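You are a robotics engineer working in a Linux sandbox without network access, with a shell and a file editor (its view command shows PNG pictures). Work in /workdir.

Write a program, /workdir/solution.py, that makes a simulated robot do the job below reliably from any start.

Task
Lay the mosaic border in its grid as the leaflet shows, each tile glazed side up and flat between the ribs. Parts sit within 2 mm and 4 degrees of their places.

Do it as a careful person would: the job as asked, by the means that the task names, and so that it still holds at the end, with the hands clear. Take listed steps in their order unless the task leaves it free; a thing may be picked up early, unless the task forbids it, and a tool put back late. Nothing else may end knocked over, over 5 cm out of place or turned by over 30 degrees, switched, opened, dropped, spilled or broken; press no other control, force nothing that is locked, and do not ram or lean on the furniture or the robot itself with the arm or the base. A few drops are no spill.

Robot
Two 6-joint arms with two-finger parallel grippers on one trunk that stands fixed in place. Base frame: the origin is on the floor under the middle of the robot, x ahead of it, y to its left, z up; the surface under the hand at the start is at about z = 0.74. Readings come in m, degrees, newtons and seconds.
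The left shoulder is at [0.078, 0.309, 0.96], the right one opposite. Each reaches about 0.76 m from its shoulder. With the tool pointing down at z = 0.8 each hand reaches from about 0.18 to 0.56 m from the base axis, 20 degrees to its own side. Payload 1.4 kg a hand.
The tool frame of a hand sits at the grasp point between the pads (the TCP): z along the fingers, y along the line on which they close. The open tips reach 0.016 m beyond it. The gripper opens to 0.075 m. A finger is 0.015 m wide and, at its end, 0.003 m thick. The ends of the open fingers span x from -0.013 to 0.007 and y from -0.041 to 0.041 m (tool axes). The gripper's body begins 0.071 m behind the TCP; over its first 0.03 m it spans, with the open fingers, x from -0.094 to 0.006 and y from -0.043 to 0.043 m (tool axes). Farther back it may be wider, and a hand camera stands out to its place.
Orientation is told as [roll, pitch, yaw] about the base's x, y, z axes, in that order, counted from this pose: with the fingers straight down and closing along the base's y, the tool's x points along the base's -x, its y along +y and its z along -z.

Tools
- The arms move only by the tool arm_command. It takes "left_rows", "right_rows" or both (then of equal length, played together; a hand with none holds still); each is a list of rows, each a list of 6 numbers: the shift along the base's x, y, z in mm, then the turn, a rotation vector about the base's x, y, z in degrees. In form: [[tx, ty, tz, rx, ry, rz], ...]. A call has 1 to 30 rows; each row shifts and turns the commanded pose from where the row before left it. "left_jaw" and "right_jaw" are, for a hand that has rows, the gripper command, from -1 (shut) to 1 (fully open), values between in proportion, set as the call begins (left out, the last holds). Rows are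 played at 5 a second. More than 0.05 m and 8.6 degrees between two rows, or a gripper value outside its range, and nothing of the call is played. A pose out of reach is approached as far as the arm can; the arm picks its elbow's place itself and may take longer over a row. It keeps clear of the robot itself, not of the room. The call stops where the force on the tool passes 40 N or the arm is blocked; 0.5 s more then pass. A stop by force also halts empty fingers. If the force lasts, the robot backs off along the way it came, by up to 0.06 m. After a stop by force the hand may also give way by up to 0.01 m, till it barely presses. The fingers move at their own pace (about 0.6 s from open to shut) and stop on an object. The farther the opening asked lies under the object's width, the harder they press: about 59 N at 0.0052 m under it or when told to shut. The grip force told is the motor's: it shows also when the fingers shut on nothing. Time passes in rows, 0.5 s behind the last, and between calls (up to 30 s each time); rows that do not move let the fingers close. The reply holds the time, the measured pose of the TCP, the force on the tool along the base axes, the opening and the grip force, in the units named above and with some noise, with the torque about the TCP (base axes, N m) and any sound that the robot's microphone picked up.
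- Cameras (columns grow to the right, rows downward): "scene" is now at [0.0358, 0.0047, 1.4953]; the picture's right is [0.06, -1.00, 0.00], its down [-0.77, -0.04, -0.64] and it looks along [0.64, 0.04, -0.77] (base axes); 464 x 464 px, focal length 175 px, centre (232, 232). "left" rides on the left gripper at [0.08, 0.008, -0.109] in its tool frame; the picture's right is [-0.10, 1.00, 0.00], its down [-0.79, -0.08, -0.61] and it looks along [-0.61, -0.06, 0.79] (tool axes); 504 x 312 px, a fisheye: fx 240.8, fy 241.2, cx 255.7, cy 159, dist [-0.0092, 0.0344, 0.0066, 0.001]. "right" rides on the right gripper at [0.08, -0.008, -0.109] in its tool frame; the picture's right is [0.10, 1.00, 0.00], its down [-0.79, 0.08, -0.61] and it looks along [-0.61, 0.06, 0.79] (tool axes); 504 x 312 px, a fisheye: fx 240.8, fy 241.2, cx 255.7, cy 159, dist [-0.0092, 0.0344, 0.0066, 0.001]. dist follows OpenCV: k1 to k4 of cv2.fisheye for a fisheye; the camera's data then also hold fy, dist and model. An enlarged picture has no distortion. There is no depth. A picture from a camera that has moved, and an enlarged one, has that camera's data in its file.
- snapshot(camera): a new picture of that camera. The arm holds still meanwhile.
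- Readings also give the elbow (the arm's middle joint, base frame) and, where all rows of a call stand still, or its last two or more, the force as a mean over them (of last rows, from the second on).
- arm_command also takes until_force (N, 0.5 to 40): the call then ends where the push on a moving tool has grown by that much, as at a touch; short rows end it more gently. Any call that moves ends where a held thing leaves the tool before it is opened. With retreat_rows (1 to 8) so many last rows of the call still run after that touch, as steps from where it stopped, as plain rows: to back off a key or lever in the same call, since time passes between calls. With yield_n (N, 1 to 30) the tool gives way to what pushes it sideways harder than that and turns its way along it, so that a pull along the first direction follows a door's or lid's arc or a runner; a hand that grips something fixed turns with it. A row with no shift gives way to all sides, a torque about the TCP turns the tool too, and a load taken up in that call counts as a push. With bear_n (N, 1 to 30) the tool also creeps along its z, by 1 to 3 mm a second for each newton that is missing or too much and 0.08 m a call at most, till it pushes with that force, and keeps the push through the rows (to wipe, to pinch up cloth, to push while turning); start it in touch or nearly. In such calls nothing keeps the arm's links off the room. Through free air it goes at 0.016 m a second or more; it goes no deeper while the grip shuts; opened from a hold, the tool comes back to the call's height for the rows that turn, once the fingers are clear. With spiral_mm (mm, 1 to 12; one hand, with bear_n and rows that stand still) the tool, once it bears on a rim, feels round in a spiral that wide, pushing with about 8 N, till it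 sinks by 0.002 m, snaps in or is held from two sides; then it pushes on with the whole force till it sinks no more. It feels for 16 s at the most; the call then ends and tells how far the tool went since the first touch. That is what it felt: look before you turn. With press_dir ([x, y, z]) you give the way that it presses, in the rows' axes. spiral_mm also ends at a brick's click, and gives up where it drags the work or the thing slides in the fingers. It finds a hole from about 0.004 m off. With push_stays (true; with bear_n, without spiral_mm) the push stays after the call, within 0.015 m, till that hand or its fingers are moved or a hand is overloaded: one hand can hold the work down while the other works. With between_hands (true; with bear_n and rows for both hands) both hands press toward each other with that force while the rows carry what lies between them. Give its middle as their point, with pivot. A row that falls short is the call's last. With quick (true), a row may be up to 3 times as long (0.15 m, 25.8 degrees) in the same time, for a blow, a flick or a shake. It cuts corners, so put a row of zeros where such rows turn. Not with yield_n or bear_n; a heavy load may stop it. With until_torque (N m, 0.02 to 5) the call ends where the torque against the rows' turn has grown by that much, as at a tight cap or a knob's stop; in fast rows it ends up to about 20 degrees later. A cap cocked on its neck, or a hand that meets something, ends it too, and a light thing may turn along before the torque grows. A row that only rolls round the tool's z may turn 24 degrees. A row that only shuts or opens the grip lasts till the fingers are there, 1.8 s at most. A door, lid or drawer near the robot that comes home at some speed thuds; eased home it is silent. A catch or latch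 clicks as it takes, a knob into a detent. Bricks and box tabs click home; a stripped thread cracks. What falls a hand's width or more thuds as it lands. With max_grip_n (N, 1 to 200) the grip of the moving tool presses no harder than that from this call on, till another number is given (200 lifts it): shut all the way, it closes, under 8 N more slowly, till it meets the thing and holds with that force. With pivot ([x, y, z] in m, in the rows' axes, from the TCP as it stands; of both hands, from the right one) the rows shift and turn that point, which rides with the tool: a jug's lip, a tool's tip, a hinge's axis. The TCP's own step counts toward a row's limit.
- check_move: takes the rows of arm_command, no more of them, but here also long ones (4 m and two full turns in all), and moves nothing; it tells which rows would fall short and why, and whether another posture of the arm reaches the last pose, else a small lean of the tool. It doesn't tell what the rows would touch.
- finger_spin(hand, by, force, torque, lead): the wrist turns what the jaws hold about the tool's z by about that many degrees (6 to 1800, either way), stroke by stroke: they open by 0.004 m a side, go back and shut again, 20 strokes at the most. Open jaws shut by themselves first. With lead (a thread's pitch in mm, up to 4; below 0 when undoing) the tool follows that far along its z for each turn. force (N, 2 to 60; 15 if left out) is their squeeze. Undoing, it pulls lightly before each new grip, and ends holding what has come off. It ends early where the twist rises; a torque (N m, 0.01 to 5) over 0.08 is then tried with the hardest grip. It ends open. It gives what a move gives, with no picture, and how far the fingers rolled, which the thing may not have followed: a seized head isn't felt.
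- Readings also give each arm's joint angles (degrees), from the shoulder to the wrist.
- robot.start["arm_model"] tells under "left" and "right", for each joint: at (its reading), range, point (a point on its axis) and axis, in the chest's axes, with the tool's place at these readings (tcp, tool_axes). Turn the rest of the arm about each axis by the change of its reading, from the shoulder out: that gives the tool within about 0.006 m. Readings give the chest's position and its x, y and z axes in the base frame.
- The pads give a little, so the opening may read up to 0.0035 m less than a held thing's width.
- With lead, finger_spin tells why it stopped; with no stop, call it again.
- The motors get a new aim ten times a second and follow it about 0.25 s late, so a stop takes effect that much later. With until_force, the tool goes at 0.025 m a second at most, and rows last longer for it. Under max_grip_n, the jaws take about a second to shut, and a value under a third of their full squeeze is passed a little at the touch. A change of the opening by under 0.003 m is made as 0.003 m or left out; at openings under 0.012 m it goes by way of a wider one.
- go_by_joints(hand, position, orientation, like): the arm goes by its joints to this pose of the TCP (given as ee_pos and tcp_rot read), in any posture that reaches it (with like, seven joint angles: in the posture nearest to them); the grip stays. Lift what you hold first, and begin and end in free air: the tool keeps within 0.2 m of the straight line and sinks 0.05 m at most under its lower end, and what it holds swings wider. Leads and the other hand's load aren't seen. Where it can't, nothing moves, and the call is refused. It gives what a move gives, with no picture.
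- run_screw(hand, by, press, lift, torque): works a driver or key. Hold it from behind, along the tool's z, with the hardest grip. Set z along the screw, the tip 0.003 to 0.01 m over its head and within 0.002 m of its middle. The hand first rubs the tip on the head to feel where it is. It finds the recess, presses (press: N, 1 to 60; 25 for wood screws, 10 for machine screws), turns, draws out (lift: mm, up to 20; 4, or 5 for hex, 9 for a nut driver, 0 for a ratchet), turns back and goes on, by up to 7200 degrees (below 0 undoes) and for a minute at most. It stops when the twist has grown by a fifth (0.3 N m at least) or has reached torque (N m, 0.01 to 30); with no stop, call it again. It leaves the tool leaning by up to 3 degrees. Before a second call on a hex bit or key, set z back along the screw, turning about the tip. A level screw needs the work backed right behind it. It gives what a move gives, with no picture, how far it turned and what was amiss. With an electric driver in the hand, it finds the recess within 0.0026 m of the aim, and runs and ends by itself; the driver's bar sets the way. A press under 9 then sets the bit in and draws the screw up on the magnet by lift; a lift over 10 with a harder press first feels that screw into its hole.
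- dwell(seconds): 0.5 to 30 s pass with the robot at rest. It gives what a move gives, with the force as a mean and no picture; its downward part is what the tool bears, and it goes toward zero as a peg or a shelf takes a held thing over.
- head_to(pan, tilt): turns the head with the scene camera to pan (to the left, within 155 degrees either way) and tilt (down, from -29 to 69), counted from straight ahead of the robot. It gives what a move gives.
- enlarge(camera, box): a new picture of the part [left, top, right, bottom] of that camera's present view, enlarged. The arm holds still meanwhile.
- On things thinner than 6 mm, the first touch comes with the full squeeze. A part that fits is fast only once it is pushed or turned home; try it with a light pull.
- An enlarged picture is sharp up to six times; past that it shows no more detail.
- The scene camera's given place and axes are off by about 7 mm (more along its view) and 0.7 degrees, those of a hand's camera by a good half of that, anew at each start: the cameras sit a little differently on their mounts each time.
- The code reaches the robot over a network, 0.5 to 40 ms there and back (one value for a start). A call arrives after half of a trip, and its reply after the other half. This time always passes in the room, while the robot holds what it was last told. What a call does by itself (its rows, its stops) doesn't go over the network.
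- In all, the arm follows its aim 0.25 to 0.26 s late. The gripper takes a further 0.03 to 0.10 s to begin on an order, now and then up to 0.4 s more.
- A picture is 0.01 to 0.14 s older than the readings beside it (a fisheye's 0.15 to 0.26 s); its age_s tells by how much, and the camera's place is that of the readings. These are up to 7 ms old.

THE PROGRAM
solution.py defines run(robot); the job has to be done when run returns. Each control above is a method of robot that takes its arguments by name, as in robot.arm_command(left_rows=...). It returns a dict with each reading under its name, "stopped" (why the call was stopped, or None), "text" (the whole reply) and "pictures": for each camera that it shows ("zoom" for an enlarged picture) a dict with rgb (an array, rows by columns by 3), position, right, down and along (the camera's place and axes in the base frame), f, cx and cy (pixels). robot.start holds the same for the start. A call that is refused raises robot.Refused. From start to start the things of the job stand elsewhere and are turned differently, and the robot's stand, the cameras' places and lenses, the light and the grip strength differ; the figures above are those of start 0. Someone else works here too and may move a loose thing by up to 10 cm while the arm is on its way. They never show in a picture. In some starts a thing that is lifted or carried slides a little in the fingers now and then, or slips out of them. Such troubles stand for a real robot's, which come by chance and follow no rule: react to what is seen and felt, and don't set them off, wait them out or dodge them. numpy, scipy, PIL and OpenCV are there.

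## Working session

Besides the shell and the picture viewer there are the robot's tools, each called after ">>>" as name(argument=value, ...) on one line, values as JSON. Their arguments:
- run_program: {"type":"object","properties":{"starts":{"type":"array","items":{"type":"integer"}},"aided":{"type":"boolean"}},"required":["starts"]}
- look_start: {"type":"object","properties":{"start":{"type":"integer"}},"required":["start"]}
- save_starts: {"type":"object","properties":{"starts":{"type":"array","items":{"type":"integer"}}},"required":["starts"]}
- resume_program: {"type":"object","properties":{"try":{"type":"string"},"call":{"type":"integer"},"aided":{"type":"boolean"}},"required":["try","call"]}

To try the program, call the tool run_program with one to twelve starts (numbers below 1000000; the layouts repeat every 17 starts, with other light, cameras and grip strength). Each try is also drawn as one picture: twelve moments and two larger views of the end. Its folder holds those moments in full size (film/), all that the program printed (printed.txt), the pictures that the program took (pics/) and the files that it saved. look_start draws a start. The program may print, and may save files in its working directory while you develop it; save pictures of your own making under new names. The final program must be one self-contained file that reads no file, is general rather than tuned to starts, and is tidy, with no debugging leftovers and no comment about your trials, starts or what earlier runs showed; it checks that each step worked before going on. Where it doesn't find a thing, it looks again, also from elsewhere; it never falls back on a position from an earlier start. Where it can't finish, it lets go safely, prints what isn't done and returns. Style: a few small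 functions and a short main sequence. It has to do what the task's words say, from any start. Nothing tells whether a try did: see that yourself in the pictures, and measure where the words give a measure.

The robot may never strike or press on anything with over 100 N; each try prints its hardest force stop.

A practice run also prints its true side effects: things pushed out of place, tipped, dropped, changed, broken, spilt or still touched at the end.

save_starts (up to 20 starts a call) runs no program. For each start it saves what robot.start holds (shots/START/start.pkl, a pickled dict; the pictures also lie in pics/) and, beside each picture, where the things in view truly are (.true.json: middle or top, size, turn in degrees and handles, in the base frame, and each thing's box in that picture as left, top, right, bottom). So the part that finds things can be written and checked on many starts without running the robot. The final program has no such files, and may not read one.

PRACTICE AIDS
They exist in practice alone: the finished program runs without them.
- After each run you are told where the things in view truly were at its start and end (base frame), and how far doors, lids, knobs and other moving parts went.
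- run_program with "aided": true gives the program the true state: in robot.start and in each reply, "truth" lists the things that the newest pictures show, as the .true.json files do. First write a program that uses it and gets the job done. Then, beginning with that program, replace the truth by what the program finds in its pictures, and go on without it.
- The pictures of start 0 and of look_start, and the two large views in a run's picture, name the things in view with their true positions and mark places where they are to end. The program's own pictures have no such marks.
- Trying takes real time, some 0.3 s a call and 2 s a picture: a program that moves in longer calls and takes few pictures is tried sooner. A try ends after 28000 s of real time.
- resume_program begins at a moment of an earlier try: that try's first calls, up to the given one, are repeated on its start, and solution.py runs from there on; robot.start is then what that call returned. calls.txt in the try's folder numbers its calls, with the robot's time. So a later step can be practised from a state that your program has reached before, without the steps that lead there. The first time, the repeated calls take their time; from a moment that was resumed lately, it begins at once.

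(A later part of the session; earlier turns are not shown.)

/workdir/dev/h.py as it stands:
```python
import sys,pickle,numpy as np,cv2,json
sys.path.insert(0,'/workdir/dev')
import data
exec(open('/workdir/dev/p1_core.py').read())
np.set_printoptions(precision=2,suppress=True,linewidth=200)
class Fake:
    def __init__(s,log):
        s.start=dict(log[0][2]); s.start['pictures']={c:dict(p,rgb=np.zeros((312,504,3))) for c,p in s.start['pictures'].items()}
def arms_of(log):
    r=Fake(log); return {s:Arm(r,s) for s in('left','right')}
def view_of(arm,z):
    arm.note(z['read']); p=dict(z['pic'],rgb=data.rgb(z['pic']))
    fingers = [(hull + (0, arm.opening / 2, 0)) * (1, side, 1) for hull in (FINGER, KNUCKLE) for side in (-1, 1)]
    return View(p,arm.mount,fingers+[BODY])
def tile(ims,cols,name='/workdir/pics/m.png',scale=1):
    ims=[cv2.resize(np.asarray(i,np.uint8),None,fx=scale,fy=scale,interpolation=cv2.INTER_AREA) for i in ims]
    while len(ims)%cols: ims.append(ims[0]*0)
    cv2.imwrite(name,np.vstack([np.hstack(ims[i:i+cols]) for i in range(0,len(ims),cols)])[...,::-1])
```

```bash
cd /workdir; cat dev/p5_act*
```

```text
# ---------------------------------------------------------------- handling tiles
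# A tile is struck off the loose ones while it is handled, so that a step
# which fails leaves it missing, to be looked for afresh.

RELEASE = pose((0, 0, 11))  # the fingertips stay above the laid tiles


def pick(bench, hold):
    """Grip a tile; unless it is a stray, with the fingertips resting beside it, which fixes its height in the hand."""
    arm, tile, above = hold.arm, hold.tile, pose((0, 0, 0 if hold.tile.stray else 3))
    bench.loose.remove(tile)

    def find(expected, spread):
        view = arm.look(expected[:3, 3], 22)
        place, share = view.locate(tile.edges, expected, spread, bench.boxes(arm.where()))
        DEBUG and print('   tile', untwist(inv(expected) @ place), round(share, 2), 'tips', round(inv(place)[2, 3] + 5, 1), glaze(view.colours(place, patch(tile.size))))
        if share < 0.33:
            raise Trouble('a tile is not where it was')
        return place

    def measure():
        hand = arm.where()
        place = hand @ find(inv(hand) @ tile.pose, (3, 3, 2, 0.4, 0.4, 3))
        tile.pose = moved(place if tile.stray else level(place), UP * (tile.pose[2, 3] - place[2, 3]))
        return inv(hand) @ (tile.pose if tile.stray else place) @ above @ hold.grip

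    bench.travel(arm, moved(tile.pose @ hold.grip, 33 * UP))
    arm.jaws(hold.width + 2 * hold.play)
    arm.steer(tile.pose @ above @ hold.grip, measure, (3, hold.play / 2.5, 1.2 if tile.stray else 2, 1.5, 1.5, 1.5), 20)
    if not tile.stray:
        arm.touch_down()
        tile.pose = level(tile.pose, arm.where()[2, 3] + 5)
    arm.jaws(0)
    DEBUG and print('   width', round(arm.opening, 1), 'height', round(arm.where()[2, 3] - bench.mat[2, 3], 1))
    if abs(arm.opening + 1 - hold.width) > 2.5:
        raise Trouble('the fingers missed a tile')
    along = apply(hold.grip @ inv(arm.where()), tile.pose[:3, 3]) * abs(pose(yaw=heading(hold.grip))[:3, 0]).round()
    bench.held, tile.pose = tile, inv(hold.grip) @ pose(along)
    if not tile.stray:
        tile.pose = find(inv(arm.where()) @ level(arm.where() @ tile.pose, arm.where()[2, 3] + 5), (2, 2, 0.02, 0.05, 0.05, 1))


def put_down(bench, arm, place):
    """Set the held tile on the table by touch, and let go."""
    tile = bench.held
    bench.travel(arm, moved(place @ inv(tile.pose), 9 * UP), rest=2)
    arm.touch_down()
    DEBUG and print('   table', round(arm.where()[2, 3] - bench.mat[2, 3], 1))
    arm.jaws(arm.opening + 12)
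    bench.loose.append(Tile(tile.kind, level(arm.where() @ tile.pose)))
    bench.held = None


def set_in(bench, arm, cell):
    """Bring the held tile square over its cell, guided by the ribs, and let go of it just above them."""
    tile, shifts = bench.held, [np.zeros(6)]
    goal = bench.seat(cell) @ RELEASE @ pose(yaw=90 * round(heading(tile.pose) / 90))

    def measure():
        view = arm.look(tile.pose[:3, 3] + (-8, 0, 0), 30)
        now, share = view.locate(tile.edges, tile.pose, (2, 2, 2, 2, 2, 2))
        slid = abs(view.pixels(now, corners(tile.size)) - view.pixels(tile.pose, corners(tile.size))).mean(0).max()
        DEBUG and print('   held', untwist(inv(tile.pose) @ now), round(share, 2), round(slid / view.scale(now, [(0, 0, 0)]), 2))
        if share < 0.35 or slid > 0.9 * view.scale(now, [(0, 0, 0)]):
            raise Trouble('the tile slid in the fingers')
        shifts.append(untwist(inv(tile.pose) @ view.fit(now, tile.edges, tile.pose, (2, 2, 0.02, 0.05, 0.05, 1))[0]))
        held = tile.pose @ twist(np.mean(shifts, 0))
        return inv(bench.sight(arm, view, screens=[(held, tile.size)])) @ goal @ inv(held)

    bench.travel(arm, moved(goal @ inv(tile.pose), 18 * UP))
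    arm.steer(goal @ inv(tile.pose), measure, (0.5, 0.5, 0.8, 1, 1, 0.6), 10)
    arm.jaws(arm.opening + 5)
    bench.held = None


def drag(bench, top, step):
    """Press the shut fingertips on a tile's top and slide it by a step, or until it sinks."""
    arm, target = bench.reach(top, 7, range(5, FETCHING_LEAN + 1, 5), (0, 25, 50))
    if arm is None:
        raise Trouble('a tile is out of reach')
    bench.travel(arm, moved(target, 18 * UP))
    arm.jaws(0)
    arm.steer(target, lambda: inv(arm.where()) @ target, (3, 2, 3, 3, 3, 3), 0)
    arm.touch_down()
    start, length = arm.read, np.linalg.norm(step)
    for _ in range(int(length / 3) + 5):
        arm.shift(3 * step / length, speed=1.5, rest=2)
        gone = gap(start, arm.read)
        if gone[:3] @ step > length ** 2 or gone[2] < -1.2:
            break
    DEBUG and print('DRAG', step, gone[:3], gap(target, arm.where())[:3])


def rib_under(bench, tile, cell):
    """The side of its cell on whose rib a tile rests, as x and y; both are zero if it lies flat between the ribs."""
    top = apply(bench.seat(cell), 5 * UP)
    arm, view = bench.look_at(top, 35, leans=(35, 40, 30))
    if arm is None:
        raise Trouble('a cell is out of reach')
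    hand = bench.sight(arm, view, 3, [(inv(arm.where()) @ bench.seat(cell), tile.size)])
    view, (pitch, roll) = arm.look(apply(inv(hand), top), 13), np.degrees(RIB_HEIGHT / tile.size[:2])
    shares = {}
    for x, y in product((0, -1, 1), repeat=2):
        rest = twist((2.2 * x, 2.2 * y, RIB_HEIGHT / 2 * (abs(x) + abs(y)), roll * y * (not x), -pitch * x * (not y), 0))
        rest = inv(hand) @ bench.seat(cell) @ rest
        shares[x, y] = view.fit(rest, tile.rim, rest, (0.7, 0.7, 0.5, 0.7, 0.7, 0.7), reaches=(1.5, 1, 0.7, 0.5))[1]
    side = max(shares, key=lambda side: shares[side] - 0.12 * any(side))
    DEBUG and print('LAID', cell, side, round(shares[0, 0], 2), round(max(list(shares.values())[1:]), 2), TRUTH(bench.seat(cell)))
    if shares[side] < 0.45:
        raise Trouble('a tile is not in its cell')
    return side


def ease_in(bench, tile, cell):
    """Count a tile as laid once it lies flat in its cell; while it rests on a rib, slide it off."""
    for _ in range(4):
        side = rib_under(bench, tile, cell)
        if not any(side):
            bench.laid[cell] = tile
            return
        drag(bench, apply(bench.seat(cell), 7 * UP), bench.grid[:3, :2] @ side * -4)
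    raise Trouble('a tile does not go into its cell')


def let_go(bench):
    """Leave the working hand empty: a tile that it still holds goes on the table."""
    arm = bench.out[0]
    arm.follow([], rest=3)
    if bench.held and arm.opening > 15:
        place = next(table_places(bench, arm, inv(bench.held.pose)), None)
        if place is None:
            raise Trouble('there is no room on the table')
        put_down(bench, arm, place)
    else:
        bench.held = None
        arm.jaws(arm.opening + 8)


# ---------------------------------------------------------------- the job

def advance(bench, cell, kind):
    """Do the next thing that this cell needs. Stray tiles are first cleared away to the table."""
    seat, strays = bench.seat(cell), [tile for tile in bench.loose if tile.stray]
    tiles = sorted(strays or (tile for tile in bench.loose if tile.kind == kind), key=lambda tile: apart(tile.pose, seat))
    for tile in tiles:
        if not tile.stray and (hold := direct(bench, tile, cell)):
            DEBUG and print('PLAN', cell, kind, 'direct', hold.arm.side, untwist(tile.pose @ hold.grip))
            pick(bench, hold)
            set_in(bench, hold.arm, cell)
            return ease_in(bench, tile, cell)
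    for tile in tiles:
        if plan := by_way_of_table(bench, tile, None if tile.stray else cell):
            DEBUG and print('PLAN', cell, kind, 'table', plan[0].arm.side, untwist(tile.pose @ plan[0].grip), untwist(plan[0].grip)[2])
            pick(bench, plan[0])
            return put_down(bench, plan[0].arm, plan[1])
    tile = tiles[0]
    bench.loose.remove(tile)
    if tile.kind == kind and apart(tile.pose, seat) < 6:
        return ease_in(bench, tile, cell)
    if (step := way_out(bench, tile)) is not None:
        drag(bench, apply(tile.pose, 5 * UP), step)
    raise Trouble('a tile could not be gripped where it lay')


def lay(bench, cell, kinds):
    """Get a tile of the right kind into the cell, if there is one, taking stock afresh after every mishap."""
    upset = False
    for _ in range(16):
        if cell in bench.laid:
            return
        try:
            if bench.grid_moved:
                bench.follow_grid()
            if upset:
                let_go(bench)
            if upset or not bench.has(kinds[cell]):
                bench.search(kinds)
            if not bench.has(kinds[cell]):
                return
            upset = False
            advance(bench, cell, kinds[cell])
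        except Trouble as trouble:
            print(f'Cell {cell + 1}: {trouble}')
            upset = True
    if cell not in bench.laid:
        raise Trouble(f'cell {cell + 1} could not be filled')


def withdraw(bench):
    """Let go and take the hands clear."""
    for _ in range(3):
        try:
            let_go(bench)
            for arm in bench.out[:]:
                bench.park(arm)
            return
        except Trouble as trouble:
            print('While withdrawing:', trouble)


def run(robot):
    bench = Bench(robot)
    try:
        for arm in bench.arms:
            bench.calibrate(arm)
        kinds = bench.read_leaflet()
        DEBUG and print('LEAFLET', ''.join(c[0] if c != 'black' else 'k' for _, c in kinds) == 'yrgbrykggbrykry')
        bench.survey()
        DEBUG and print('TILES', len(bench.loose), bench.missing(kinds))
        bench.search(kinds)
        for _ in range(2):
            if len(bench.laid) < len(CELLS):
                for cell in range(len(CELLS)):
                    lay(bench, cell, kinds)
                bench.review()
    except (Trouble, robot.Refused) as trouble:
        print('Stopped:', trouble)
    withdraw(bench)
    empty = [cell + 1 for cell in range(len(CELLS)) if cell not in bench.laid]
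    print(f'Not done: cells {empty}, counted from the back left.' if empty else 'The border is laid.')
```

```bash
cd /workdir; cat dev/sm.sh dev/cl.py dev/sab3.py dev/debug.py dev/logger.py; ls runs | tail -5; bash dev/sm.sh 022_start7 | cut -c1-200 | tail -120
```

```text
for r in "$@"; do echo $r; grep -E "^[0-9]+ (SABO|LAID|INSPECT|DRAG|Cell|PLAN.*table|Stop|While|Not|REVIEW)" /workdir/runs/$r/debug.txt | sed "s/SABOTAGE/S/;s/, /,/g;s/'truth',//;s/'//g;s/  */ /g" | cut -c1-170; done
from h import *
# python3 cl.py RUN from to : the arm commands with readings
log=pickle.load(open(f'/workdir/runs/{sys.argv[1]}/log.pkl','rb'))
for i in range(int(sys.argv[2]),int(sys.argv[3])+1):
    n,k,r=log[i]
    if n!='arm_command': print(i,n);continue
    s=list(k)[0].split('_')[0];rows=np.array(k[s+'_rows'])
    print(i,s[0],len(rows),'sum',rows.sum(0).round(1),'jaw',round(k.get(s+'_jaw',9),2),'pos',np.multiply(r[s+'_ee_pos'],1000),'rot',r[s+'_tcp_rot'],'F',r[s+'_wrist_force'],'w',r[s+'_gripper_width'],r['stopped'] or '')
# drop tiles on purpose somewhere along the carry, and set some in off-centre
_set_in=set_in;_done=set();_rng=np.random.default_rng(11)
def set_in(bench,arm,cell):
    global RELEASE
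    if not _done: _rng.random(int(abs(bench.mat[1,3])*7))
    first=cell not in _done;_done.add(cell);RELEASE=pose((0,0,11))
    if first and _rng.random()<0.6:
        tile=bench.held;goal=bench.seat(cell)@RELEASE@pose(yaw=90*round(heading(tile.pose)/90));end=moved(goal@inv(tile.pose),18*UP)
        bench.rise(arm);here=arm.where();f=min(1,_rng.uniform(0.15,1.15))
        bench.travel(arm,moved(here,f*gap(here,end)));arm.jaws(arm.opening+6);arm.jaws(0)
        arm.look((0,0,0),30);print('SABOTAGE drop',cell,round(f,2),TRUTH(arm.where()))
        raise Trouble('dropped')
    if first and _rng.random()<0.6:
        a=np.radians(45*_rng.choice([0,0,0,1,7,2,6,4]));r=_rng.uniform(2.1,2.8);RELEASE=pose((r*np.cos(a),r*np.sin(a),11),_rng.normal());print('SABOTAGE off',cell,RELEASE[:2,3])
    _set_in(bench,arm,cell)
DEBUG=1
import builtins as _b
np.set_printoptions(precision=2,suppress=True,linewidth=200)
def print(*a):
    with open('debug.txt','a') as f: _b.print(len(_L[0].log)-1,*a,file=f)
    if str(a[0])[:1].isupper() and str(a[0]).split()[0] not in('PLAN','LAID','INSPECT','DRAG','Cell','SABOTAGE'): _b.print(*a)
def TRUTH(seat):
    tr=[q for q in _L[0].log[-1][2].get('truth',[]) if 'tile' in q['name']]
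    if not tr: return ''
    q=min(tr,key=lambda q:np.linalg.norm(np.multiply(q['centre'],1000)-seat[:3,3]))
    return 'truth',q['centre'],q['yaw'],q['tilt']
import pickle as _pk
class Logged:
    def __init__(s,robot):
        s._r=robot; s.start=robot.start; s.Refused=robot.Refused; s.log=[('start',{},s._strip(robot.start))]
    def _strip(s,r):
        o={k:v for k,v in r.items() if k!='pictures'}
        o['pictures']={c:{k:v for k,v in p.items() if k!='rgb'} for c,p in r.get('pictures',{}).items()}
        return o
    def __getattr__(s,n):
        f=getattr(s._r,n)
        def g(**k):
            try: r=f(**k)
            except s.Refused as e:
                s.log.append((n,k,{'refused':str(e)})); raise
            s.log.append((n,k,s._strip(r))); return r
        return g
    def save(s): _pk.dump(s.log,open('log.pkl','wb'));_pk.dump(_fits,open('fits.pkl','wb'))
_run=run;_fits=[];_fit=View.fit;_L=[]
def _logged_fit(self,T,model,prior,spread,screens=(),**k):
    r=_fit(self,T,model,prior,spread,screens,**k)
    rows,spot,normal=self.edges(r[0],model,screens)
    _fits.append(dict(call=len(_L[0].log)-1,T=r[0],start=T,prior=prior,spread=spread,screens=list(screens),share=r[1],spot=spot.astype(np.float32),name=model.__name__,size=getattr(getattr(model,'__self__',None),'size',None),to_camera=self.to_camera))
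    return r
View.fit=_logged_fit
def run(robot):
    L=Logged(robot);_L.append(L)
    try: _run(L)
    finally: L.save()
020_start2
020_start9
021_start5
022_start4
022_start7
022_start7
72 LAID 0 (0,0) 0.89 0.57 ([0.492,0.111,0.764],-92.0,0)
88 S drop 1 0.56 ([0.464,0.164,0.754],-93.0,0)
88 Cell 2: dropped
96 INSPECT (narrow,red) [477.38 146.37 760.64 -0.58 2.88 -6.86] [0.59,0.68,0.7,0.44] False ([0.464,0.164,0.754],-93.0,0)
96 PLAN 1 (narrow,red) table left [476.65 140.26 755.64 3.63 -4.09 83.1 ] -5.0
149 LAID 1 (0,0) 0.87 0.65 ([0.491,0.072,0.764],-92.0,0)
178 LAID 2 (0,0) 0.64 0.48 ([0.49,0.034,0.764],-92.0,0)
194 S drop 3 0.31 ([0.492,0.111,0.764],-92.0,0)
194 Cell 4: dropped
202 INSPECT (narrow,brown) [520.41 139.89 762.37 -0.46 -0.08 -3.04] [0.32,0.37,0.59,0.48] True ([0.504,0.16,0.759],-89.0,31)
202 PLAN 3 (narrow,brown) table left [520.08 133.72 758.42 3.38 -3.71 86.92] -4.0
251 LAID 3 (0,0) 0.82 0.55 ([0.488,-0.004,0.764],-92.0,0)
269 S drop 4 0.66 ([0.531,0.055,0.765],179.0,30)
269 Cell 5: dropped
390 INSPECT (square,red) [ 585.3 -125.12 754.09 0.03 -0.56 54.26] [0.46,0.76,0.39,0.31] True ([0.582,-0.1,0.754],-122.0,0)
394 INSPECT (square,red) [ 584.78 -124.98 754.11 -0.15 -0.02 53.89] [0.59,0.78,0.44,0.27] True ([0.582,-0.1,0.754],-122.0,0)
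398 INSPECT (square,red) [ 584.25 -122.94 754.1 -0.22 -0.07 54.04] [0.45,0.8,0.41,0.5] True ([0.582,-0.1,0.754],-122.0,0)
404 INSPECT (square,red) [ 585.14 -124.9 754.16 -0.01 -0.59 54.25] [0.64,0.73,0.52,0.17] True ([0.582,-0.1,0.754],-122.0,0)
416 INSPECT (square,red) [ 585.33 -125.06 754.03 -0.15 -0.58 54.01] [0.4,0.78,0.61,0.3] True ([0.582,-0.1,0.754],-122.0,0)
442 INSPECT (square,red) [ 584.51 -125.18 754.34 0.13 0.16 54.07] [0.54,0.78,0.21,0.28] True ([0.582,-0.1,0.754],-122.0,0)
446 INSPECT (square,red) [ 584.61 -124.91 754.15 0.02 0.05 54.07] [0.49,0.82,0.42,0.31] True ([0.582,-0.1,0.754],-122.0,0)
498 PLAN 4 (square,red) table right [ 583.07 -126.78 749.19 16.5 -32.33 52.34] -5.0
546 LAID 4 (0,0) 0.84 0.53 ([0.486,-0.042,0.764],178.0,0)
562 S drop 5 0.2 ([0.421,-0.269,0.754],-90.0,0)
562 Cell 6: dropped
570 INSPECT (narrow,yellow) [ 412.71 -283.98 753.14 -0.38 0.52 -3.12] [0.48,0.93,0.46,0.49] False ([0.421,-0.269,0.754],-90.0,0)
596 INSPECT (square,red) [492.62 -60.97 765.83 1.42 3.02 -4.56] [0.68,0.64,0.74,0.71] True ([0.486,-0.042,0.764],178.0,0)
680 INSPECT (square,red) [492.48 -58.43 765.55 0.52 2.54 -5.17] [0.56,0.66,0.83,0.72] True ([0.486,-0.042,0.764],178.0,0)
684 INSPECT (square,red) [492.87 -59.4 765.66 0.48 2.58 -5.36] [0.51,0.66,0.85,0.7] True ([0.486,-0.042,0.764],178.0,0)
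692 INSPECT (square,red) [491.25 -59.58 766.99 1.15 3.5 -4.7 ] [0.51,0.41,0.74,0.69] True ([0.486,-0.042,0.764],178.0,0)
704 INSPECT (square,red) [493.23 -60.58 765.47 0.54 2.63 -5.51] [0.57,0.5,0.79,0.78] True ([0.486,-0.042,0.764],178.0,0)
708 INSPECT (square,red) [ 410.85 -237.29 745.22 -0.37 0.72 -5.05] [0.43,0.36,0.38,0.27] True ([0.412,-0.236,0.754],-92.0,0)
717 INSPECT (square,red) [491.67 -61.01 768.95 -0.16 4.46 -5.68] [0.57,0.33,0.66,0.72] True ([0.486,-0.042,0.764],178.0,0)
721 INSPECT (square,red) [488.57 -61.29 770.53 0.28 1.14 -4.88] [0.55,0.47,0.65,0.68] True ([0.486,-0.042,0.764],178.0,0)
765 PLAN 5 (narrow,yellow) table right [ 412.38 -290.12 748.14 3.79 -4. 86.82] -5.0
800 Cell 6: the tile slid in the fingers
816 INSPECT (square,red) [503.2 -62.94 752.78 0.57 -6.65 -5.19] [0.61,0.74,0.72,0.59] True ([0.486,-0.042,0.764],178.0,0)
832 DRAG [40. -0. 0.] [ 8.59 -1.31 -6.21] [ 9.02 -1.94 -5.83]
832 Cell 6: a tile could not be gripped where it lay
835 Cell 6: the right arm fell short
836 Cell 6: stopped in row 3 (right hand): the force on the tool passed its limit at 43 N (the readings are from after the stop); the commanded pose is now the measured o
950 INSPECT (square,red) [494.64 -61.53 766.9 0.36 2.18 -5.09] [0.57,0.39,0.68,0.63] True ([0.488,-0.041,0.764],178.0,0)
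954 INSPECT (square,red) [494.68 -59.91 768.48 -0.07 2.94 -5.25] [0.68,0.5,0.69,0.71] True ([0.488,-0.041,0.764],178.0,0)
958 INSPECT (square,red) [493.44 -62.08 767.51 0.19 2.45 -5.24] [0.57,0.67,0.7,0.73] True ([0.488,-0.041,0.764],178.0,0)
962 INSPECT (square,red) [494.79 -60.87 767.6 0.53 2.54 -4.92] [0.57,0.64,0.69,0.68] True ([0.488,-0.041,0.764],178.0,0)
966 INSPECT (square,red) [492.83 -61.02 769.88 1.63 3.66 -3.42] [0.55,0.59,0.64,0.72] True ([0.488,-0.041,0.764],178.0,0)
970 INSPECT (square,red) [496.07 -60.23 766.85 0.45 2.15 -4.88] [0.65,0.58,0.69,0.67] True ([0.488,-0.041,0.764],178.0,0)
995 INSPECT (square,red) [494.38 -59.69 766.12 0.26 1.51 -5.47] [0.57,0.51,0.86,0.8] True ([0.488,-0.041,0.764],178.0,0)
1000 INSPECT (square,red) [513.92 -64.27 748.8 -0.4 -7.74 -5.38] [0.71,0.61,0.71,0.7] True ([0.488,-0.041,0.764],178.0,0)
1018 DRAG [25. -0. 0.] [ 4.74 0.89 -1.28] [ 6.03 1.45 -4.88]
1018 Cell 6: a tile could not be gripped where it lay
1026 INSPECT (square,red) [511.08 -63.51 753.9 -0.36 -5.2 -5.24] [0.59,0.71,0.64,0.68] True ([0.49,-0.043,0.764],178.0,0)
1038 DRAG [25. -0. 0.] [ 3.2 1.94 -1.36] [5.49 2.99 0.79]
1038 Cell 6: a tile could not be gripped where it lay
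1046 INSPECT (square,red) [499.35 -63.32 767.23 0.71 2.02 -4.47] [0.54,0.65,0.7,0.63] True ([0.491,-0.044,0.764],178.0,0)
1064 INSPECT (square,red) [499.01 -63.05 767.33 1.14 2.26 -4.09] [0.55,0.54,0.72,0.64] True ([0.491,-0.044,0.764],178.0,0)
1127 INSPECT (square,red) [ 403.62 -264.21 758.89 -3.96 3.18 -4.67] [0.19,0.19,0.4,0.3] True ([0.413,-0.236,0.754],-92.0,0)
1156 INSPECT (square,red) [495.7 -64.14 767.67 0.18 0.14 -5.13] [0.6,0.6,0.67,0.67] True ([0.491,-0.044,0.764],178.0,0)
1160 INSPECT (square,red) [497.41 -62.95 768.28 0.61 2.7 -4.54] [0.59,0.54,0.58,0.67] True ([0.491,-0.044,0.764],178.0,0)
1164 INSPECT (square,red) [498.64 -62.98 767.6 1.08 2.42 -4.05] [0.62,0.54,0.72,0.71] True ([0.491,-0.044,0.764],178.0,0)
1168 INSPECT (square,red) [510.1 -61.9 755.32 -1.4 -4.56 -6.66] [0.58,0.66,0.65,0.66] True ([0.491,-0.044,0.764],178.0,0)
1179 DRAG [ 28.28 -28.28 0. ] [ 2.9 -1.38 -1.33] [ 3.83 -0.57 1.23]
1179 Cell 6: a tile could not be gripped where it lay
1187 INSPECT (square,red) [499.89 -63.22 766.93 0.35 2.03 -4.99] [0.61,0.69,0.71,0.69] True ([0.492,-0.044,0.764],178.0,0)
1203 INSPECT (square,red) [499.52 -64.31 767.94 0.72 2.14 -4.45] [0.65,0.5,0.7,0.62] True ([0.492,-0.044,0.764],178.0,0)
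1203 PLAN 5 (narrow,yellow) table right [496.01 -64.06 770.08 -0.07 -17.85 -4.53] 2.0
1213 Cell 6: the fingers missed a tile
1230 INSPECT (square,red) [498.97 -64.41 768.15 0.86 2.17 -4.52] [0.63,0.5,0.72,0.71] True ([0.492,-0.044,0.764],178.0,0)
1268 INSPECT (square,red) [497.45 -64.62 768.1 0.57 2.36 -4.84] [0.57,0.62,0.66,0.71] True ([0.492,-0.044,0.764],178.0,0)
1297 INSPECT (square,red) [ 403.56 -263.68 759.15 -4.61 2.82 -4.6 ] [0.01,0.19,0.37,0.26] True ([0.413,-0.236,0.754],-92.0,0)
1334 INSPECT (square,red) [498.05 -64.96 767.13 0.49 2.08 -5.01] [0.6,0.69,0.74,0.7] True ([0.492,-0.044,0.764],178.0,0)
1338 INSPECT (square,red) [499.93 -63.04 767.07 0.84 2.1 -4.36] [0.62,0.62,0.71,0.66] True ([0.492,-0.044,0.764],178.0,0)
1342 INSPECT (square,red) [499.98 -62.87 767.53 0.61 2.11 -4.64] [0.62,0.64,0.74,0.67] True ([0.492,-0.044,0.764],178.0,0)
1346 INSPECT (square,red) [499.84 -63.05 767.4 0.69 2.24 -4.46] [0.58,0.57,0.66,0.62] True ([0.492,-0.044,0.764],178.0,0)
1352 INSPECT (square,red) [498.2 -65.03 766.81 0.45 1.92 -5.09] [0.63,0.68,0.71,0.71] True ([0.492,-0.044,0.764],178.0,0)
1356 INSPECT (square,red) [498.53 -64.25 767.52 0.93 2.4 -4.34] [0.61,0.53,0.74,0.73] True ([0.492,-0.044,0.764],178.0,0)
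1360 INSPECT (square,red) [499.72 -63.35 767.1 0.13 1.95 -5.17] [0.65,0.67,0.75,0.72] True ([0.492,-0.044,0.764],178.0,0)
1368 INSPECT (square,red) [498.64 -64.13 767.43 0.48 2.33 -4.78] [0.69,0.53,0.76,0.67] True ([0.492,-0.044,0.764],178.0,0)
1394 INSPECT (square,red) [496.86 -64.77 768.1 0.34 2.59 -5.08] [0.48,0.52,0.68,0.7] True ([0.492,-0.044,0.764],178.0,0)
1471 Cell 6: the grid is not where it was
1510 INSPECT (square,red) [499.49 -63.24 767.38 0.73 2.31 -4.53] [0.63,0.5,0.72,0.66] True ([0.492,-0.044,0.764],178.0,0)
1527 DRAG [-12. 0. 0.] [-8.45 -4.16 2.17] [-7.71 -2.84 -9.04]
1527 Cell 6: a tile could not be gripped where it lay
1543 INSPECT (square,red) [491.71 -62.17 774.08 0.25 6.59 -5.34] [0.64,0.34,0.73,0.74] True ([0.491,-0.044,0.764],178.0,0)
1543 PLAN 5 (narrow,yellow) table right [488.53 -61.88 770.42 -0.91 -18.4 -5.29] -4.0
1553 Cell 6: the fingers missed a tile
1568 INSPECT (square,red) [498.74 -63.85 766.84 1.14 3.44 -4.2 ] [0.6,0.28,0.68,0.64] True ([0.491,-0.044,0.764],178.0,0)
1574 DRAG [-12. 0. 0.] [-1.34 0.15 -1.69] [-1.13 -0.33 -6.83]
1574 Cell 6: a tile could not be gripped where it lay
1590 INSPECT (square,red) [499.59 -62.19 766.58 0.38 3.35 -4.98] [0.55,0.41,0.72,0.72] True ([0.491,-0.043,0.764],178.0,0)
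1605 DRAG [-12. 0. 0.] [-15.18 -3.22 1. ] [-15.24 -2.28 -7.42]
1605 Cell 6: a tile could not be gripped where it lay
1621 INSPECT (square,red) [495.32 -63.06 768.36 0.38 0.32 -4.52] [0.61,0.55,0.57,0.64] True ([0.491,-0.044,0.764],178.0,0)
1621 PLAN 5 (narrow,yellow) table right [490.89 -62.72 770.38 -0.21 -14.67 -4.54] 2.0
1631 Cell 6: the fingers missed a tile
1631 Stopped: cell 6 could not be filled
1635 Not done: cells [6,7,8,9,10,11,12,13,14,15],counted from the back left.
```

```bash
cd /workdir; bash dev/sm.sh 022_start4 | cut -c1-200 | tail -130
```

```text
022_start4
57 S drop 0 0.98 ([0.489,0.244,0.768],-114.0,8)
57 Cell 1: dropped
65 INSPECT (square,yellow) [480.4 253.16 769.72 -1.13 8.59 65.2 ] [0.36,0.33,0.48,0.68] True ([0.489,0.244,0.768],-114.0,8)
65 PLAN 0 (square,yellow) table left [477.55 247.33 767.54 1.71 4.14 65.14] -3.0
109 LAID 0 (0,0) 0.9 0.49 ([0.496,0.25,0.764],178.0,0)
120 S off 1 [-2.62 0. ]
138 LAID 1 (-1,0) 0.44 0.91 ([0.493,0.213,0.766],-92.0,6)
152 DRAG [ 4. -0.19 -0. ] [ 4.61 0.47 -0.55] [ 4.1 0.35 -10.64]
157 LAID 1 (0,0) 0.82 0.67 ([0.496,0.213,0.764],-92.0,0)
177 S drop 2 1 ([0.492,0.175,0.766],-93.0,6)
177 Cell 3: dropped
185 INSPECT (square,green) [481.79 185.2 768.38 -0.05 7.87 -3.25] [0.57,0.56,0.67,0.68] True ([0.492,0.175,0.766],-93.0,6)
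185 PLAN 2 (square,green) table left [476.82 185.49 771.08 -0.34 -2.12 -3.23] 2.0
224 LAID 2 (0,0) 0.86 0.45 ([0.494,0.174,0.764],-92.0,0)
235 S off 3 [2.48 0. ]
247 LAID 3 (0,0) 0.89 0.65 ([0.492,0.136,0.764],-92.0,0)
263 S drop 4 1 ([0.489,0.101,0.768],-93.0,0)
263 Cell 5: dropped
271 INSPECT (square,red) [477.92 110.56 770.91 0.04 1.41 -3.33] [0.61,0.43,0.77,0.8] True ([0.489,0.101,0.768],-93.0,0)
271 PLAN 4 (square,red) table left [477.47 104.43 766.91 4.91 -2.94 86.54] -4.0
312 LAID 4 (0,0) 0.9 0.46 ([0.491,0.097,0.764],178.0,0)
312 PLAN 5 (narrow,yellow) table right [ 397.78 -165.26 748.34 0.01 -5. 0.14] -5.0
359 LAID 5 (0,0) 0.84 0.47 ([0.49,0.059,0.764],-92.0,0)
393 LAID 6 (0,0) 0.96 0.56 ([0.489,0.022,0.764],-92.0,0)
410 S drop 7 0.73 ([0.491,0.097,0.764],178.0,0)
410 Cell 8: dropped
424 INSPECT (narrow,green) [522.61 82.75 745.17 0.5 -0.58 56.44] [0.13,0.09,0.09,0.09] True ([0.526,0.087,0.767],88.0,36)
438 INSPECT (narrow,green) [517.76 103. 765.21 0.78 16.98 71.63] [0.04,0.07,0.22,0.08] True ([0.526,0.087,0.767],88.0,36)
526 INSPECT (narrow,green) [516.14 88.39 754. -1.21 -0.06 57.78] [0.07,0.12,0.09,0.07] True ([0.526,0.087,0.767],88.0,36)
546 INSPECT (narrow,green) [507.62 105.37 760.26 7.99 -2.59 130.23] [0.06,0.06,0.12,0.05] True ([0.491,0.097,0.764],178.0,0)
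562 INSPECT (narrow,green) [525.71 83.3 745.07 0.03 0.26 63.62] [0.14,0.11,0.1,0.11] True ([0.526,0.087,0.767],88.0,36)
608 INSPECT (narrow,green) [487.23 197.6 761.59 0.31 -2.28 -2.48] [0.11,0.4,0.59,0.58] True ([0.496,0.212,0.764],-91.0,0)
628 DRAG [40. -0. 0.] [41.25 -2.1 -5.78] [ 41.38 -4.13 -11.93]
628 Cell 8: a tile could not be gripped where it lay
631 Cell 8: the left arm fell short
639 INSPECT (narrow,green) [522.31 93.15 742.91 -2.42 5.17 54.4 ] [0.11,0.06,0.06,0.06] True ([0.532,0.089,0.765],88.0,30)
643 INSPECT (narrow,green) [520.38 88.14 742.21 -2.14 8.46 57.97] [0.1,0.08,0.09,0.06] True ([0.532,0.089,0.765],88.0,30)
651 INSPECT (narrow,green) [521.92 98.99 753.99 -0.14 0.38 51.92] [0.08,0.08,0.04,0.07] True ([0.532,0.089,0.765],88.0,30)
665 INSPECT (narrow,green) [522.87 99.57 742.99 -1.96 2.84 60.49] [0.13,0.1,0.06,0.06] True ([0.532,0.089,0.765],88.0,30)
751 INSPECT (narrow,green) [509.14 84.48 777.56 -2.68 14.47 71.99] [0.28,0.19,0.11,0.32] True ([0.492,0.097,0.764],178.0,0)
755 INSPECT (narrow,green) [510.03 86.58 775.98 -2.4 11.54 63.11] [0.12,0.07,0.15,0.17] True ([0.492,0.097,0.764],178.0,0)
759 INSPECT (narrow,green) [521.73 86.37 744.73 0.29 0.43 57.93] [0.14,0.08,0.1,0.13] True ([0.532,0.089,0.765],88.0,30)
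763 INSPECT (narrow,green) [515.63 109.97 771.67 7.07 7.77 82.43] [0.22,0.2,0.21,0.29] True ([0.532,0.089,0.765],88.0,30)
767 INSPECT (narrow,green) [497.4 182.69 764.33 0.61 0.65 87.87] [0.39,0.38,0.47,0.41] True ([0.494,0.174,0.764],-91.0,0)
786 DRAG [ 17.68 -17.68 0. ] [ 24.88 -21.45 -6.24] [ 25.53 -23.28 -15.94]
786 Cell 8: a tile could not be gripped where it lay
789 Cell 8: the left arm fell short
797 INSPECT (narrow,green) [511.95 90.8 775.9 -6.76 15.23 66.83] [0.09,0.12,0.11,0.23] True ([0.492,0.097,0.764],178.0,0)
801 INSPECT (narrow,green) [512.54 103.33 777.25 -3.72 11.66 66.94] [0.12,0.09,0.05,0.15] True ([0.492,0.097,0.764],178.0,0)
809 INSPECT (narrow,green) [522.62 89.83 764.41 -9.54 19.31 55.1 ] [0.09,0.07,0.2,0.12] True ([0.534,0.089,0.765],88.0,29)
819 INSPECT (narrow,green) [519.29 98.12 753.87 1.3 0.49 57.25] [0.07,0.08,0.07,0.06] True ([0.534,0.089,0.765],88.0,29)
909 INSPECT (narrow,green) [514.67 106.58 774.73 -4.25 10.09 61.07] [0.05,0.09,0.1,0.16] True ([0.492,0.097,0.764],178.0,0)
915 INSPECT (narrow,green) [510. 84.62 777.99 -5.16 12.32 71.36] [0.22,0.17,0.09,0.34] True ([0.492,0.097,0.764],178.0,0)
919 INSPECT (narrow,green) [508.37 87.34 764.03 -0.25 -0.2 51.02] [0.08,0.07,0.13,0.08] True ([0.492,0.097,0.764],178.0,0)
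923 INSPECT (narrow,green) [513.1 105.75 777.84 -4.67 13.49 68.32] [0.11,0.09,0.09,0.24] True ([0.492,0.097,0.764],178.0,0)
927 INSPECT (narrow,green) [522.48 101.06 764.92 -2.14 0.26 83.28] [0.26,0.25,0.31,0.29] True ([0.534,0.089,0.765],88.0,29)
935 INSPECT (narrow,green) [515.97 96.64 765.96 0.6 17.03 -1. ] [0.12,0.12,0.24,0.42] True ([0.534,0.089,0.765],88.0,29)
939 INSPECT (narrow,green) [486.39 196.38 764.66 0.13 -0.31 -2.74] [0.52,0.42,0.61,0.6] True ([0.496,0.212,0.764],-92.0,0)
952 DRAG [-40. 0. 0.] [-3.17 -0.25 -1.21] [-3.85 -0.34 -9.53]
952 Cell 8: a tile could not be gripped where it lay
962 INSPECT (narrow,green) [514.23 95.32 776.22 -9.46 11.88 66.84] [0.08,0.05,0.05,0.16] True ([0.535,0.089,0.764],88.0,28)
992 INSPECT (narrow,green) [511.31 89.39 776.22 -2.96 7.59 65.16] [0.09,0.06,0.07,0.12] True ([0.491,0.097,0.764],178.0,0)
1068 INSPECT (narrow,green) [516.24 107.95 775.14 -5.51 10.94 69.46] [0.09,0.13,0.1,0.14] True ([0.535,0.089,0.764],88.0,28)
1072 INSPECT (narrow,green) [524.05 93.55 742.98 -0.01 2.04 51.19] [0.08,0.07,0.07,0.05] True ([0.535,0.089,0.764],88.0,28)
1080 INSPECT (narrow,green) [478.27 185.36 753.55 -5.73 -0.08 85.33] [0.15,0.47,0.16,0.11] True ([0.494,0.174,0.764],-92.0,0)
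1080 Cell 8: a tile could not be gripped where it lay
1090 INSPECT (narrow,green) [524.88 86.7 744.92 -0.54 1.19 58.46] [0.14,0.09,0.09,0.07] True ([0.535,0.089,0.764],88.0,28)
1104 INSPECT (narrow,green) [525.4 83.84 744.85 0.43 -0.33 57.12] [0.09,0.07,0.08,0.08] True ([0.535,0.089,0.764],88.0,28)
1136 INSPECT (narrow,green) [523.95 106.16 766.74 0.15 10.46 57.13] [0.03,0.06,0.07,0.07] True ([0.535,0.089,0.764],88.0,28)
1192 INSPECT (narrow,green) [514.44 106.18 776.79 -9.83 16.08 65.04] [0.08,0.12,0.05,0.28] True ([0.491,0.097,0.764],178.0,0)
1200 INSPECT (narrow,green) [512.91 98.84 776.53 -10.78 12.4 67.11] [0.07,0.08,0.06,0.19] True ([0.491,0.097,0.764],178.0,0)
1206 INSPECT (narrow,green) [520.63 92.23 754.11 -0.23 -0.07 51.51] [0.07,0.1,0.08,0.05] True ([0.535,0.089,0.764],88.0,28)
1212 INSPECT (narrow,green) [478.19 185.23 753.41 -5.71 0.19 85.17] [0.18,0.43,0.12,0.16] True ([0.494,0.174,0.764],-92.0,0)
1222 INSPECT (narrow,green) [511.67 99.44 777.52 -10.67 9.09 71.51] [0.12,0.13,0.13,0.22] True ([0.491,0.097,0.764],178.0,0)
1226 INSPECT (narrow,green) [512.68 90.3 776.1 -7.75 11.86 66.74] [0.07,0.07,0.03,0.2] True ([0.535,0.089,0.764],88.0,28)
1234 INSPECT (narrow,green) [483.76 195.73 767.62 1.2 4.65 -2.17] [0.06,0.2,0.44,0.48] True ([0.496,0.212,0.764],-92.0,0)
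1252 DRAG [ 8.49 -8.49 0. ] [ 2.51 -3.64 1.67] [ 0.34 -4.81 -12.14]
1252 Cell 8: a tile could not be gripped where it lay
1262 INSPECT (narrow,green) [531.04 87.11 748.37 1.46 2.07 59.36] [0.1,0.07,0.05,0.04] True ([0.536,0.089,0.764],88.0,27)
1268 INSPECT (narrow,green) [514.39 103.2 776.92 -7.13 12.56 66.82] [0.06,0.06,0.05,0.2] True ([0.491,0.096,0.764],178.0,0)
1282 INSPECT (narrow,green) [509.98 91.46 763.94 -0.06 -0.2 57.23] [0.08,0.07,0.09,0.07] True ([0.491,0.096,0.764],178.0,0)
1294 INSPECT (narrow,green) [512. 88.55 776.24 -5.72 12.19 64.8 ] [0.09,0.09,0.06,0.16] True ([0.491,0.096,0.764],178.0,0)
1298 INSPECT (narrow,green) [486.27 168.26 762.07 -0. -1.8 -2.77] [0.51,0.48,0.54,0.38] True ([0.495,0.173,0.764],-92.0,0)
1317 DRAG [40. -0. 0.] [41.53 -3.35 -2.07] [41.94 -4.9 -8.54]
1317 Cell 8: a tile could not be gripped where it lay
1320 Cell 8: the left arm fell short
1323 Cell 8: the left arm fell short
1327 Cell 8: stopped in row 7 (left hand): the arm was blocked; the commanded pose is now the measured one
1336 INSPECT (narrow,green) [515.97 105.91 776.48 0.46 12.22 66.01] [0.11,0.12,0.06,0.12] True ([0.492,0.096,0.764],178.0,0)
1346 INSPECT (narrow,green) [515.14 104.91 774.88 -6.32 17.52 68.89] [0.08,0.15,0.22,0.27] True ([0.492,0.096,0.764],178.0,0)
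1374 INSPECT (narrow,green) [504.08 91.2 772.47 -0.34 -1.36 57.1 ] [0.1,0.07,0.06,0.11] True ([0.492,0.096,0.764],178.0,0)
1438 INSPECT (narrow,green) [514.88 98.44 775.12 -6.34 14. 64.8 ] [0.04,0.04,0.12,0.12] True ([0.492,0.096,0.764],178.0,0)
1446 INSPECT (narrow,green) [526.99 89.24 745.52 -0.04 -0.96 56.96] [0.1,0.07,0.06,0.06] True ([0.537,0.089,0.764],88.0,27)
1452 INSPECT (narrow,green) [518.54 109.15 771.79 -6.25 7.67 79.74] [0.3,0.23,0.26,0.31] True ([0.537,0.089,0.764],88.0,27)
1456 INSPECT (narrow,green) [515.91 106.88 775.52 -0.86 14.05 62.26] [0.06,0.05,0.08,0.11] True ([0.492,0.096,0.764],178.0,0)
1460 INSPECT (narrow,green) [513.78 87.4 774.91 1.05 7.27 61.6 ] [0.07,0.07,0.07,0.08] True ([0.537,0.089,0.764],88.0,27)
1466 INSPECT (narrow,green) [486.99 195.62 764.74 0.07 -0.6 -2.75] [0.51,0.43,0.6,0.55] True ([0.497,0.212,0.764],-92.0,0)
1487 DRAG [25. -0. 0.] [16.17 0.99 2.3 ] [16.78 1.14 -8.7 ]
1487 Cell 8: a tile could not be gripped where it lay
1489 Cell 8: the left arm fell short
1492 Cell 8: the left arm fell short
1495 Cell 8: the left arm fell short
1495 Stopped: cell 8 could not be filled
1497 While withdrawing: the left arm fell short
1500 Not done: cells [8,9,10,11,12,13,14,15],counted from the back left.
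```

```bash
cd /workdir/dev; cat ov.py | head -40; python3 cl.py 022_start4 410 440 | cut -c1-150; python3 ov.py 022_start4 3 0.7 412 418 420 424 434 438 526 546 608
```

```text
from h import *
run=sys.argv[1];log,zs=data.load(run);fits=pickle.load(open(f'/workdir/runs/{run}/fits.pkl','rb'))
byc={z['call']:z for z in zs}
if len(sys.argv)==2:
    for z in zs: print(z['call'],z['side'],[(f['name'],round(f['share'],2)) for f in fits if f['call']==z['call']])
    sys.exit()
ims=[];sc=float(sys.argv[3])
for c in map(int,sys.argv[4:]):
    c=max(k for k in byc if k<=c)
    im=cv2.resize((255*(data.rgb(byc[c]['pic'])/255)**0.7).astype(np.uint8),None,fx=sc,fy=sc,interpolation=cv2.INTER_CUBIC)
    for f in fits:
        if f['call']==c:
            for p in f['spot']:
                x,y=((p+0.5)*sc-0.5).round().astype(int)
                if 0<=x<im.shape[1]-1 and 0<=y<im.shape[0]-1: im[y:y+1+(sc>1.4),x:x+1+(sc>1.4)]=(0,255,255) if f['size'] is not None else (255,0,255)
    cv2.putText(im,str(c)+' '+' '.join('%.2f'%f['share'] for f in fits if f['call']==c)[:40],(5,15),0,0.5,(255,255,0));ims.append(im)
tile(ims,int(sys.argv[2]))
410 enlarge
411 l 3 sum [0. 0. 0. 0. 0. 0.] jaw 9 pos [518.2  90.5 799.4] rot [1.1, -21.3, 5.3] F [-1.9, 0.5, -0.3] w 0.0 
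412 l 4 sum [0. 0. 0. 0. 0. 0.] jaw -0.79 pos [517.5  90.6 799.1] rot [1.4, -21.3, 5.2] F [-0.2, -0.2, 0.0] w 0.008 
413 l 3 sum [ 0.   0.  16.9  0.   0.   0. ] jaw 9 pos [518.5  90.8 812.6] rot [1.4, -21.2, 5.2] F [-0.8, 0.4, -0.9] w 0.008 
414 l 7 sum [-46.2   1.5  83.2  -1.4   9.6  -5.9] jaw 9 pos [472.8  93.3 896.2] rot [0.6, -11.6, 0.1] F [0.5, -0.1, -1.6] w 0.008 
415 l 4 sum [0. 0. 0. 0. 0. 0.] jaw 1.0 pos [472.3  92.2 897.5] rot [0.4, -11.5, -0.2] F [-0.7, -0.5, 0.2] w 0.0748 
416 enlarge
417 l 5 sum [-24.2 -39.4  -5.5   0.6  -5.1  -0.1] jaw 9 pos [447.2  51.9 890.8] rot [1.0, -16.2, -1.0] F [0.2, 0.3, -0.4] w 0.0748 
418 enlarge
419 l 5 sum [42.4 -2.  -6.8  0.  -5.  -0.2] jaw 9 pos [489.   49.6 884.8] rot [1.0, -21.5, -0.5] F [-1.8, 0.7, 0.4] w 0.0748 
420 enlarge
421 l 9 sum [-13.2 157.1  16.8  -1.6  14.9   0.3] jaw 9 pos [478.7 211.  901. ] rot [-0.5, -6.9, 0.2] F [1.1, 0.0, 0.4] w 0.0748 
422 enlarge
423 l 8 sum [  23.2 -118.   -69.9    1.    -4.9   -0.1] jaw 9 pos [500.   90.8 833.1] rot [0.3, -11.5, -0.7] F [-2.0, 1.2, 1.0] w 0.0748 
424 enlarge
425 l 8 sum [-94.4 -35.1  65.6   0.6  -0.1   0. ] jaw 9 pos [406.5  56.1 896.2] rot [0.7, -11.8, -0.6] F [-0.4, 0.4, 0.3] w 0.0748 
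426 enlarge
427 l 10 sum [ 99.8 151.4  -5.9  -1.3  -5.1  -0.2] jaw 9 pos [504.5 206.7 889.8] rot [-0.2, -16.6, 0.2] F [-1.4, 0.0, 0.5] w 0.0748 
428 enlarge
429 l 6 sum [-69.9   3.3  13.5  -0.4  15.    0.2] jaw 9 pos [437.1 210.4 903.7] rot [-0.7, -1.9, -0.1] F [0.6, -0.4, -0.9] w 0.0748 
430 enlarge
431 l 10 sum [-164.2  201.8    9.    -2.     3.7    0.1] jaw 9 pos [273.2 411.9 912.1] rot [-2.8, 1.8, 0.3] F [0.6, 0.7, 0.4] w 0.0748 
432 r 15 sum [184.1 308.5 -19.9  -3.3 -15.8   0.1] jaw 9 pos [ 453.3 -129.4  897.4] rot [-3.0, -12.0, 1.2] F [2.3, 0.5, 0.7] w 0.075 
433 enlarge
434 r 9 sum [ 62.2 151.  -38.1  -1.3 -25.6   0.9] jaw 9 pos [513.9  23.6 860.6] rot [-5.3, -37.4, 3.1] F [-1.9, -2.0, 0.9] w 0.075 
435 enlarge
436 r 19 sum [-246.3 -459.6   58.     4.4   41.4   -0.5] jaw 9 pos [ 269.8 -436.5  918.5] rot [0.6, 3.3, 0.4] F [-1.5, 0.7, -0.2] w 0.075 
437 l 16 sum [ 234.8 -299.7  -82.2    3.   -13.6   -0.1] jaw 9 pos [507.6 111.9 831.4] rot [-0.2, -11.5, -0.4] F [-1.3, 0.0, 0.1] w 0.0748 
438 enlarge
439 l 14 sum [-234.8  299.7   82.2   -3.    13.6    0.1] jaw 9 pos [272.4 410.7 913.5] rot [-3.0, 1.8, 0.3] F [-0.3, -0.5, -0.9] w 0.0748 
440 r 16 sum [225.5 305.5 -25.8  -3.3 -20.6   0.1] jaw 9 pos [ 491.1 -129.9  892.9] rot [-2.8, -17.2, 1.1] F [-1.3, 0.2, 0.0] w 0.075 
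```

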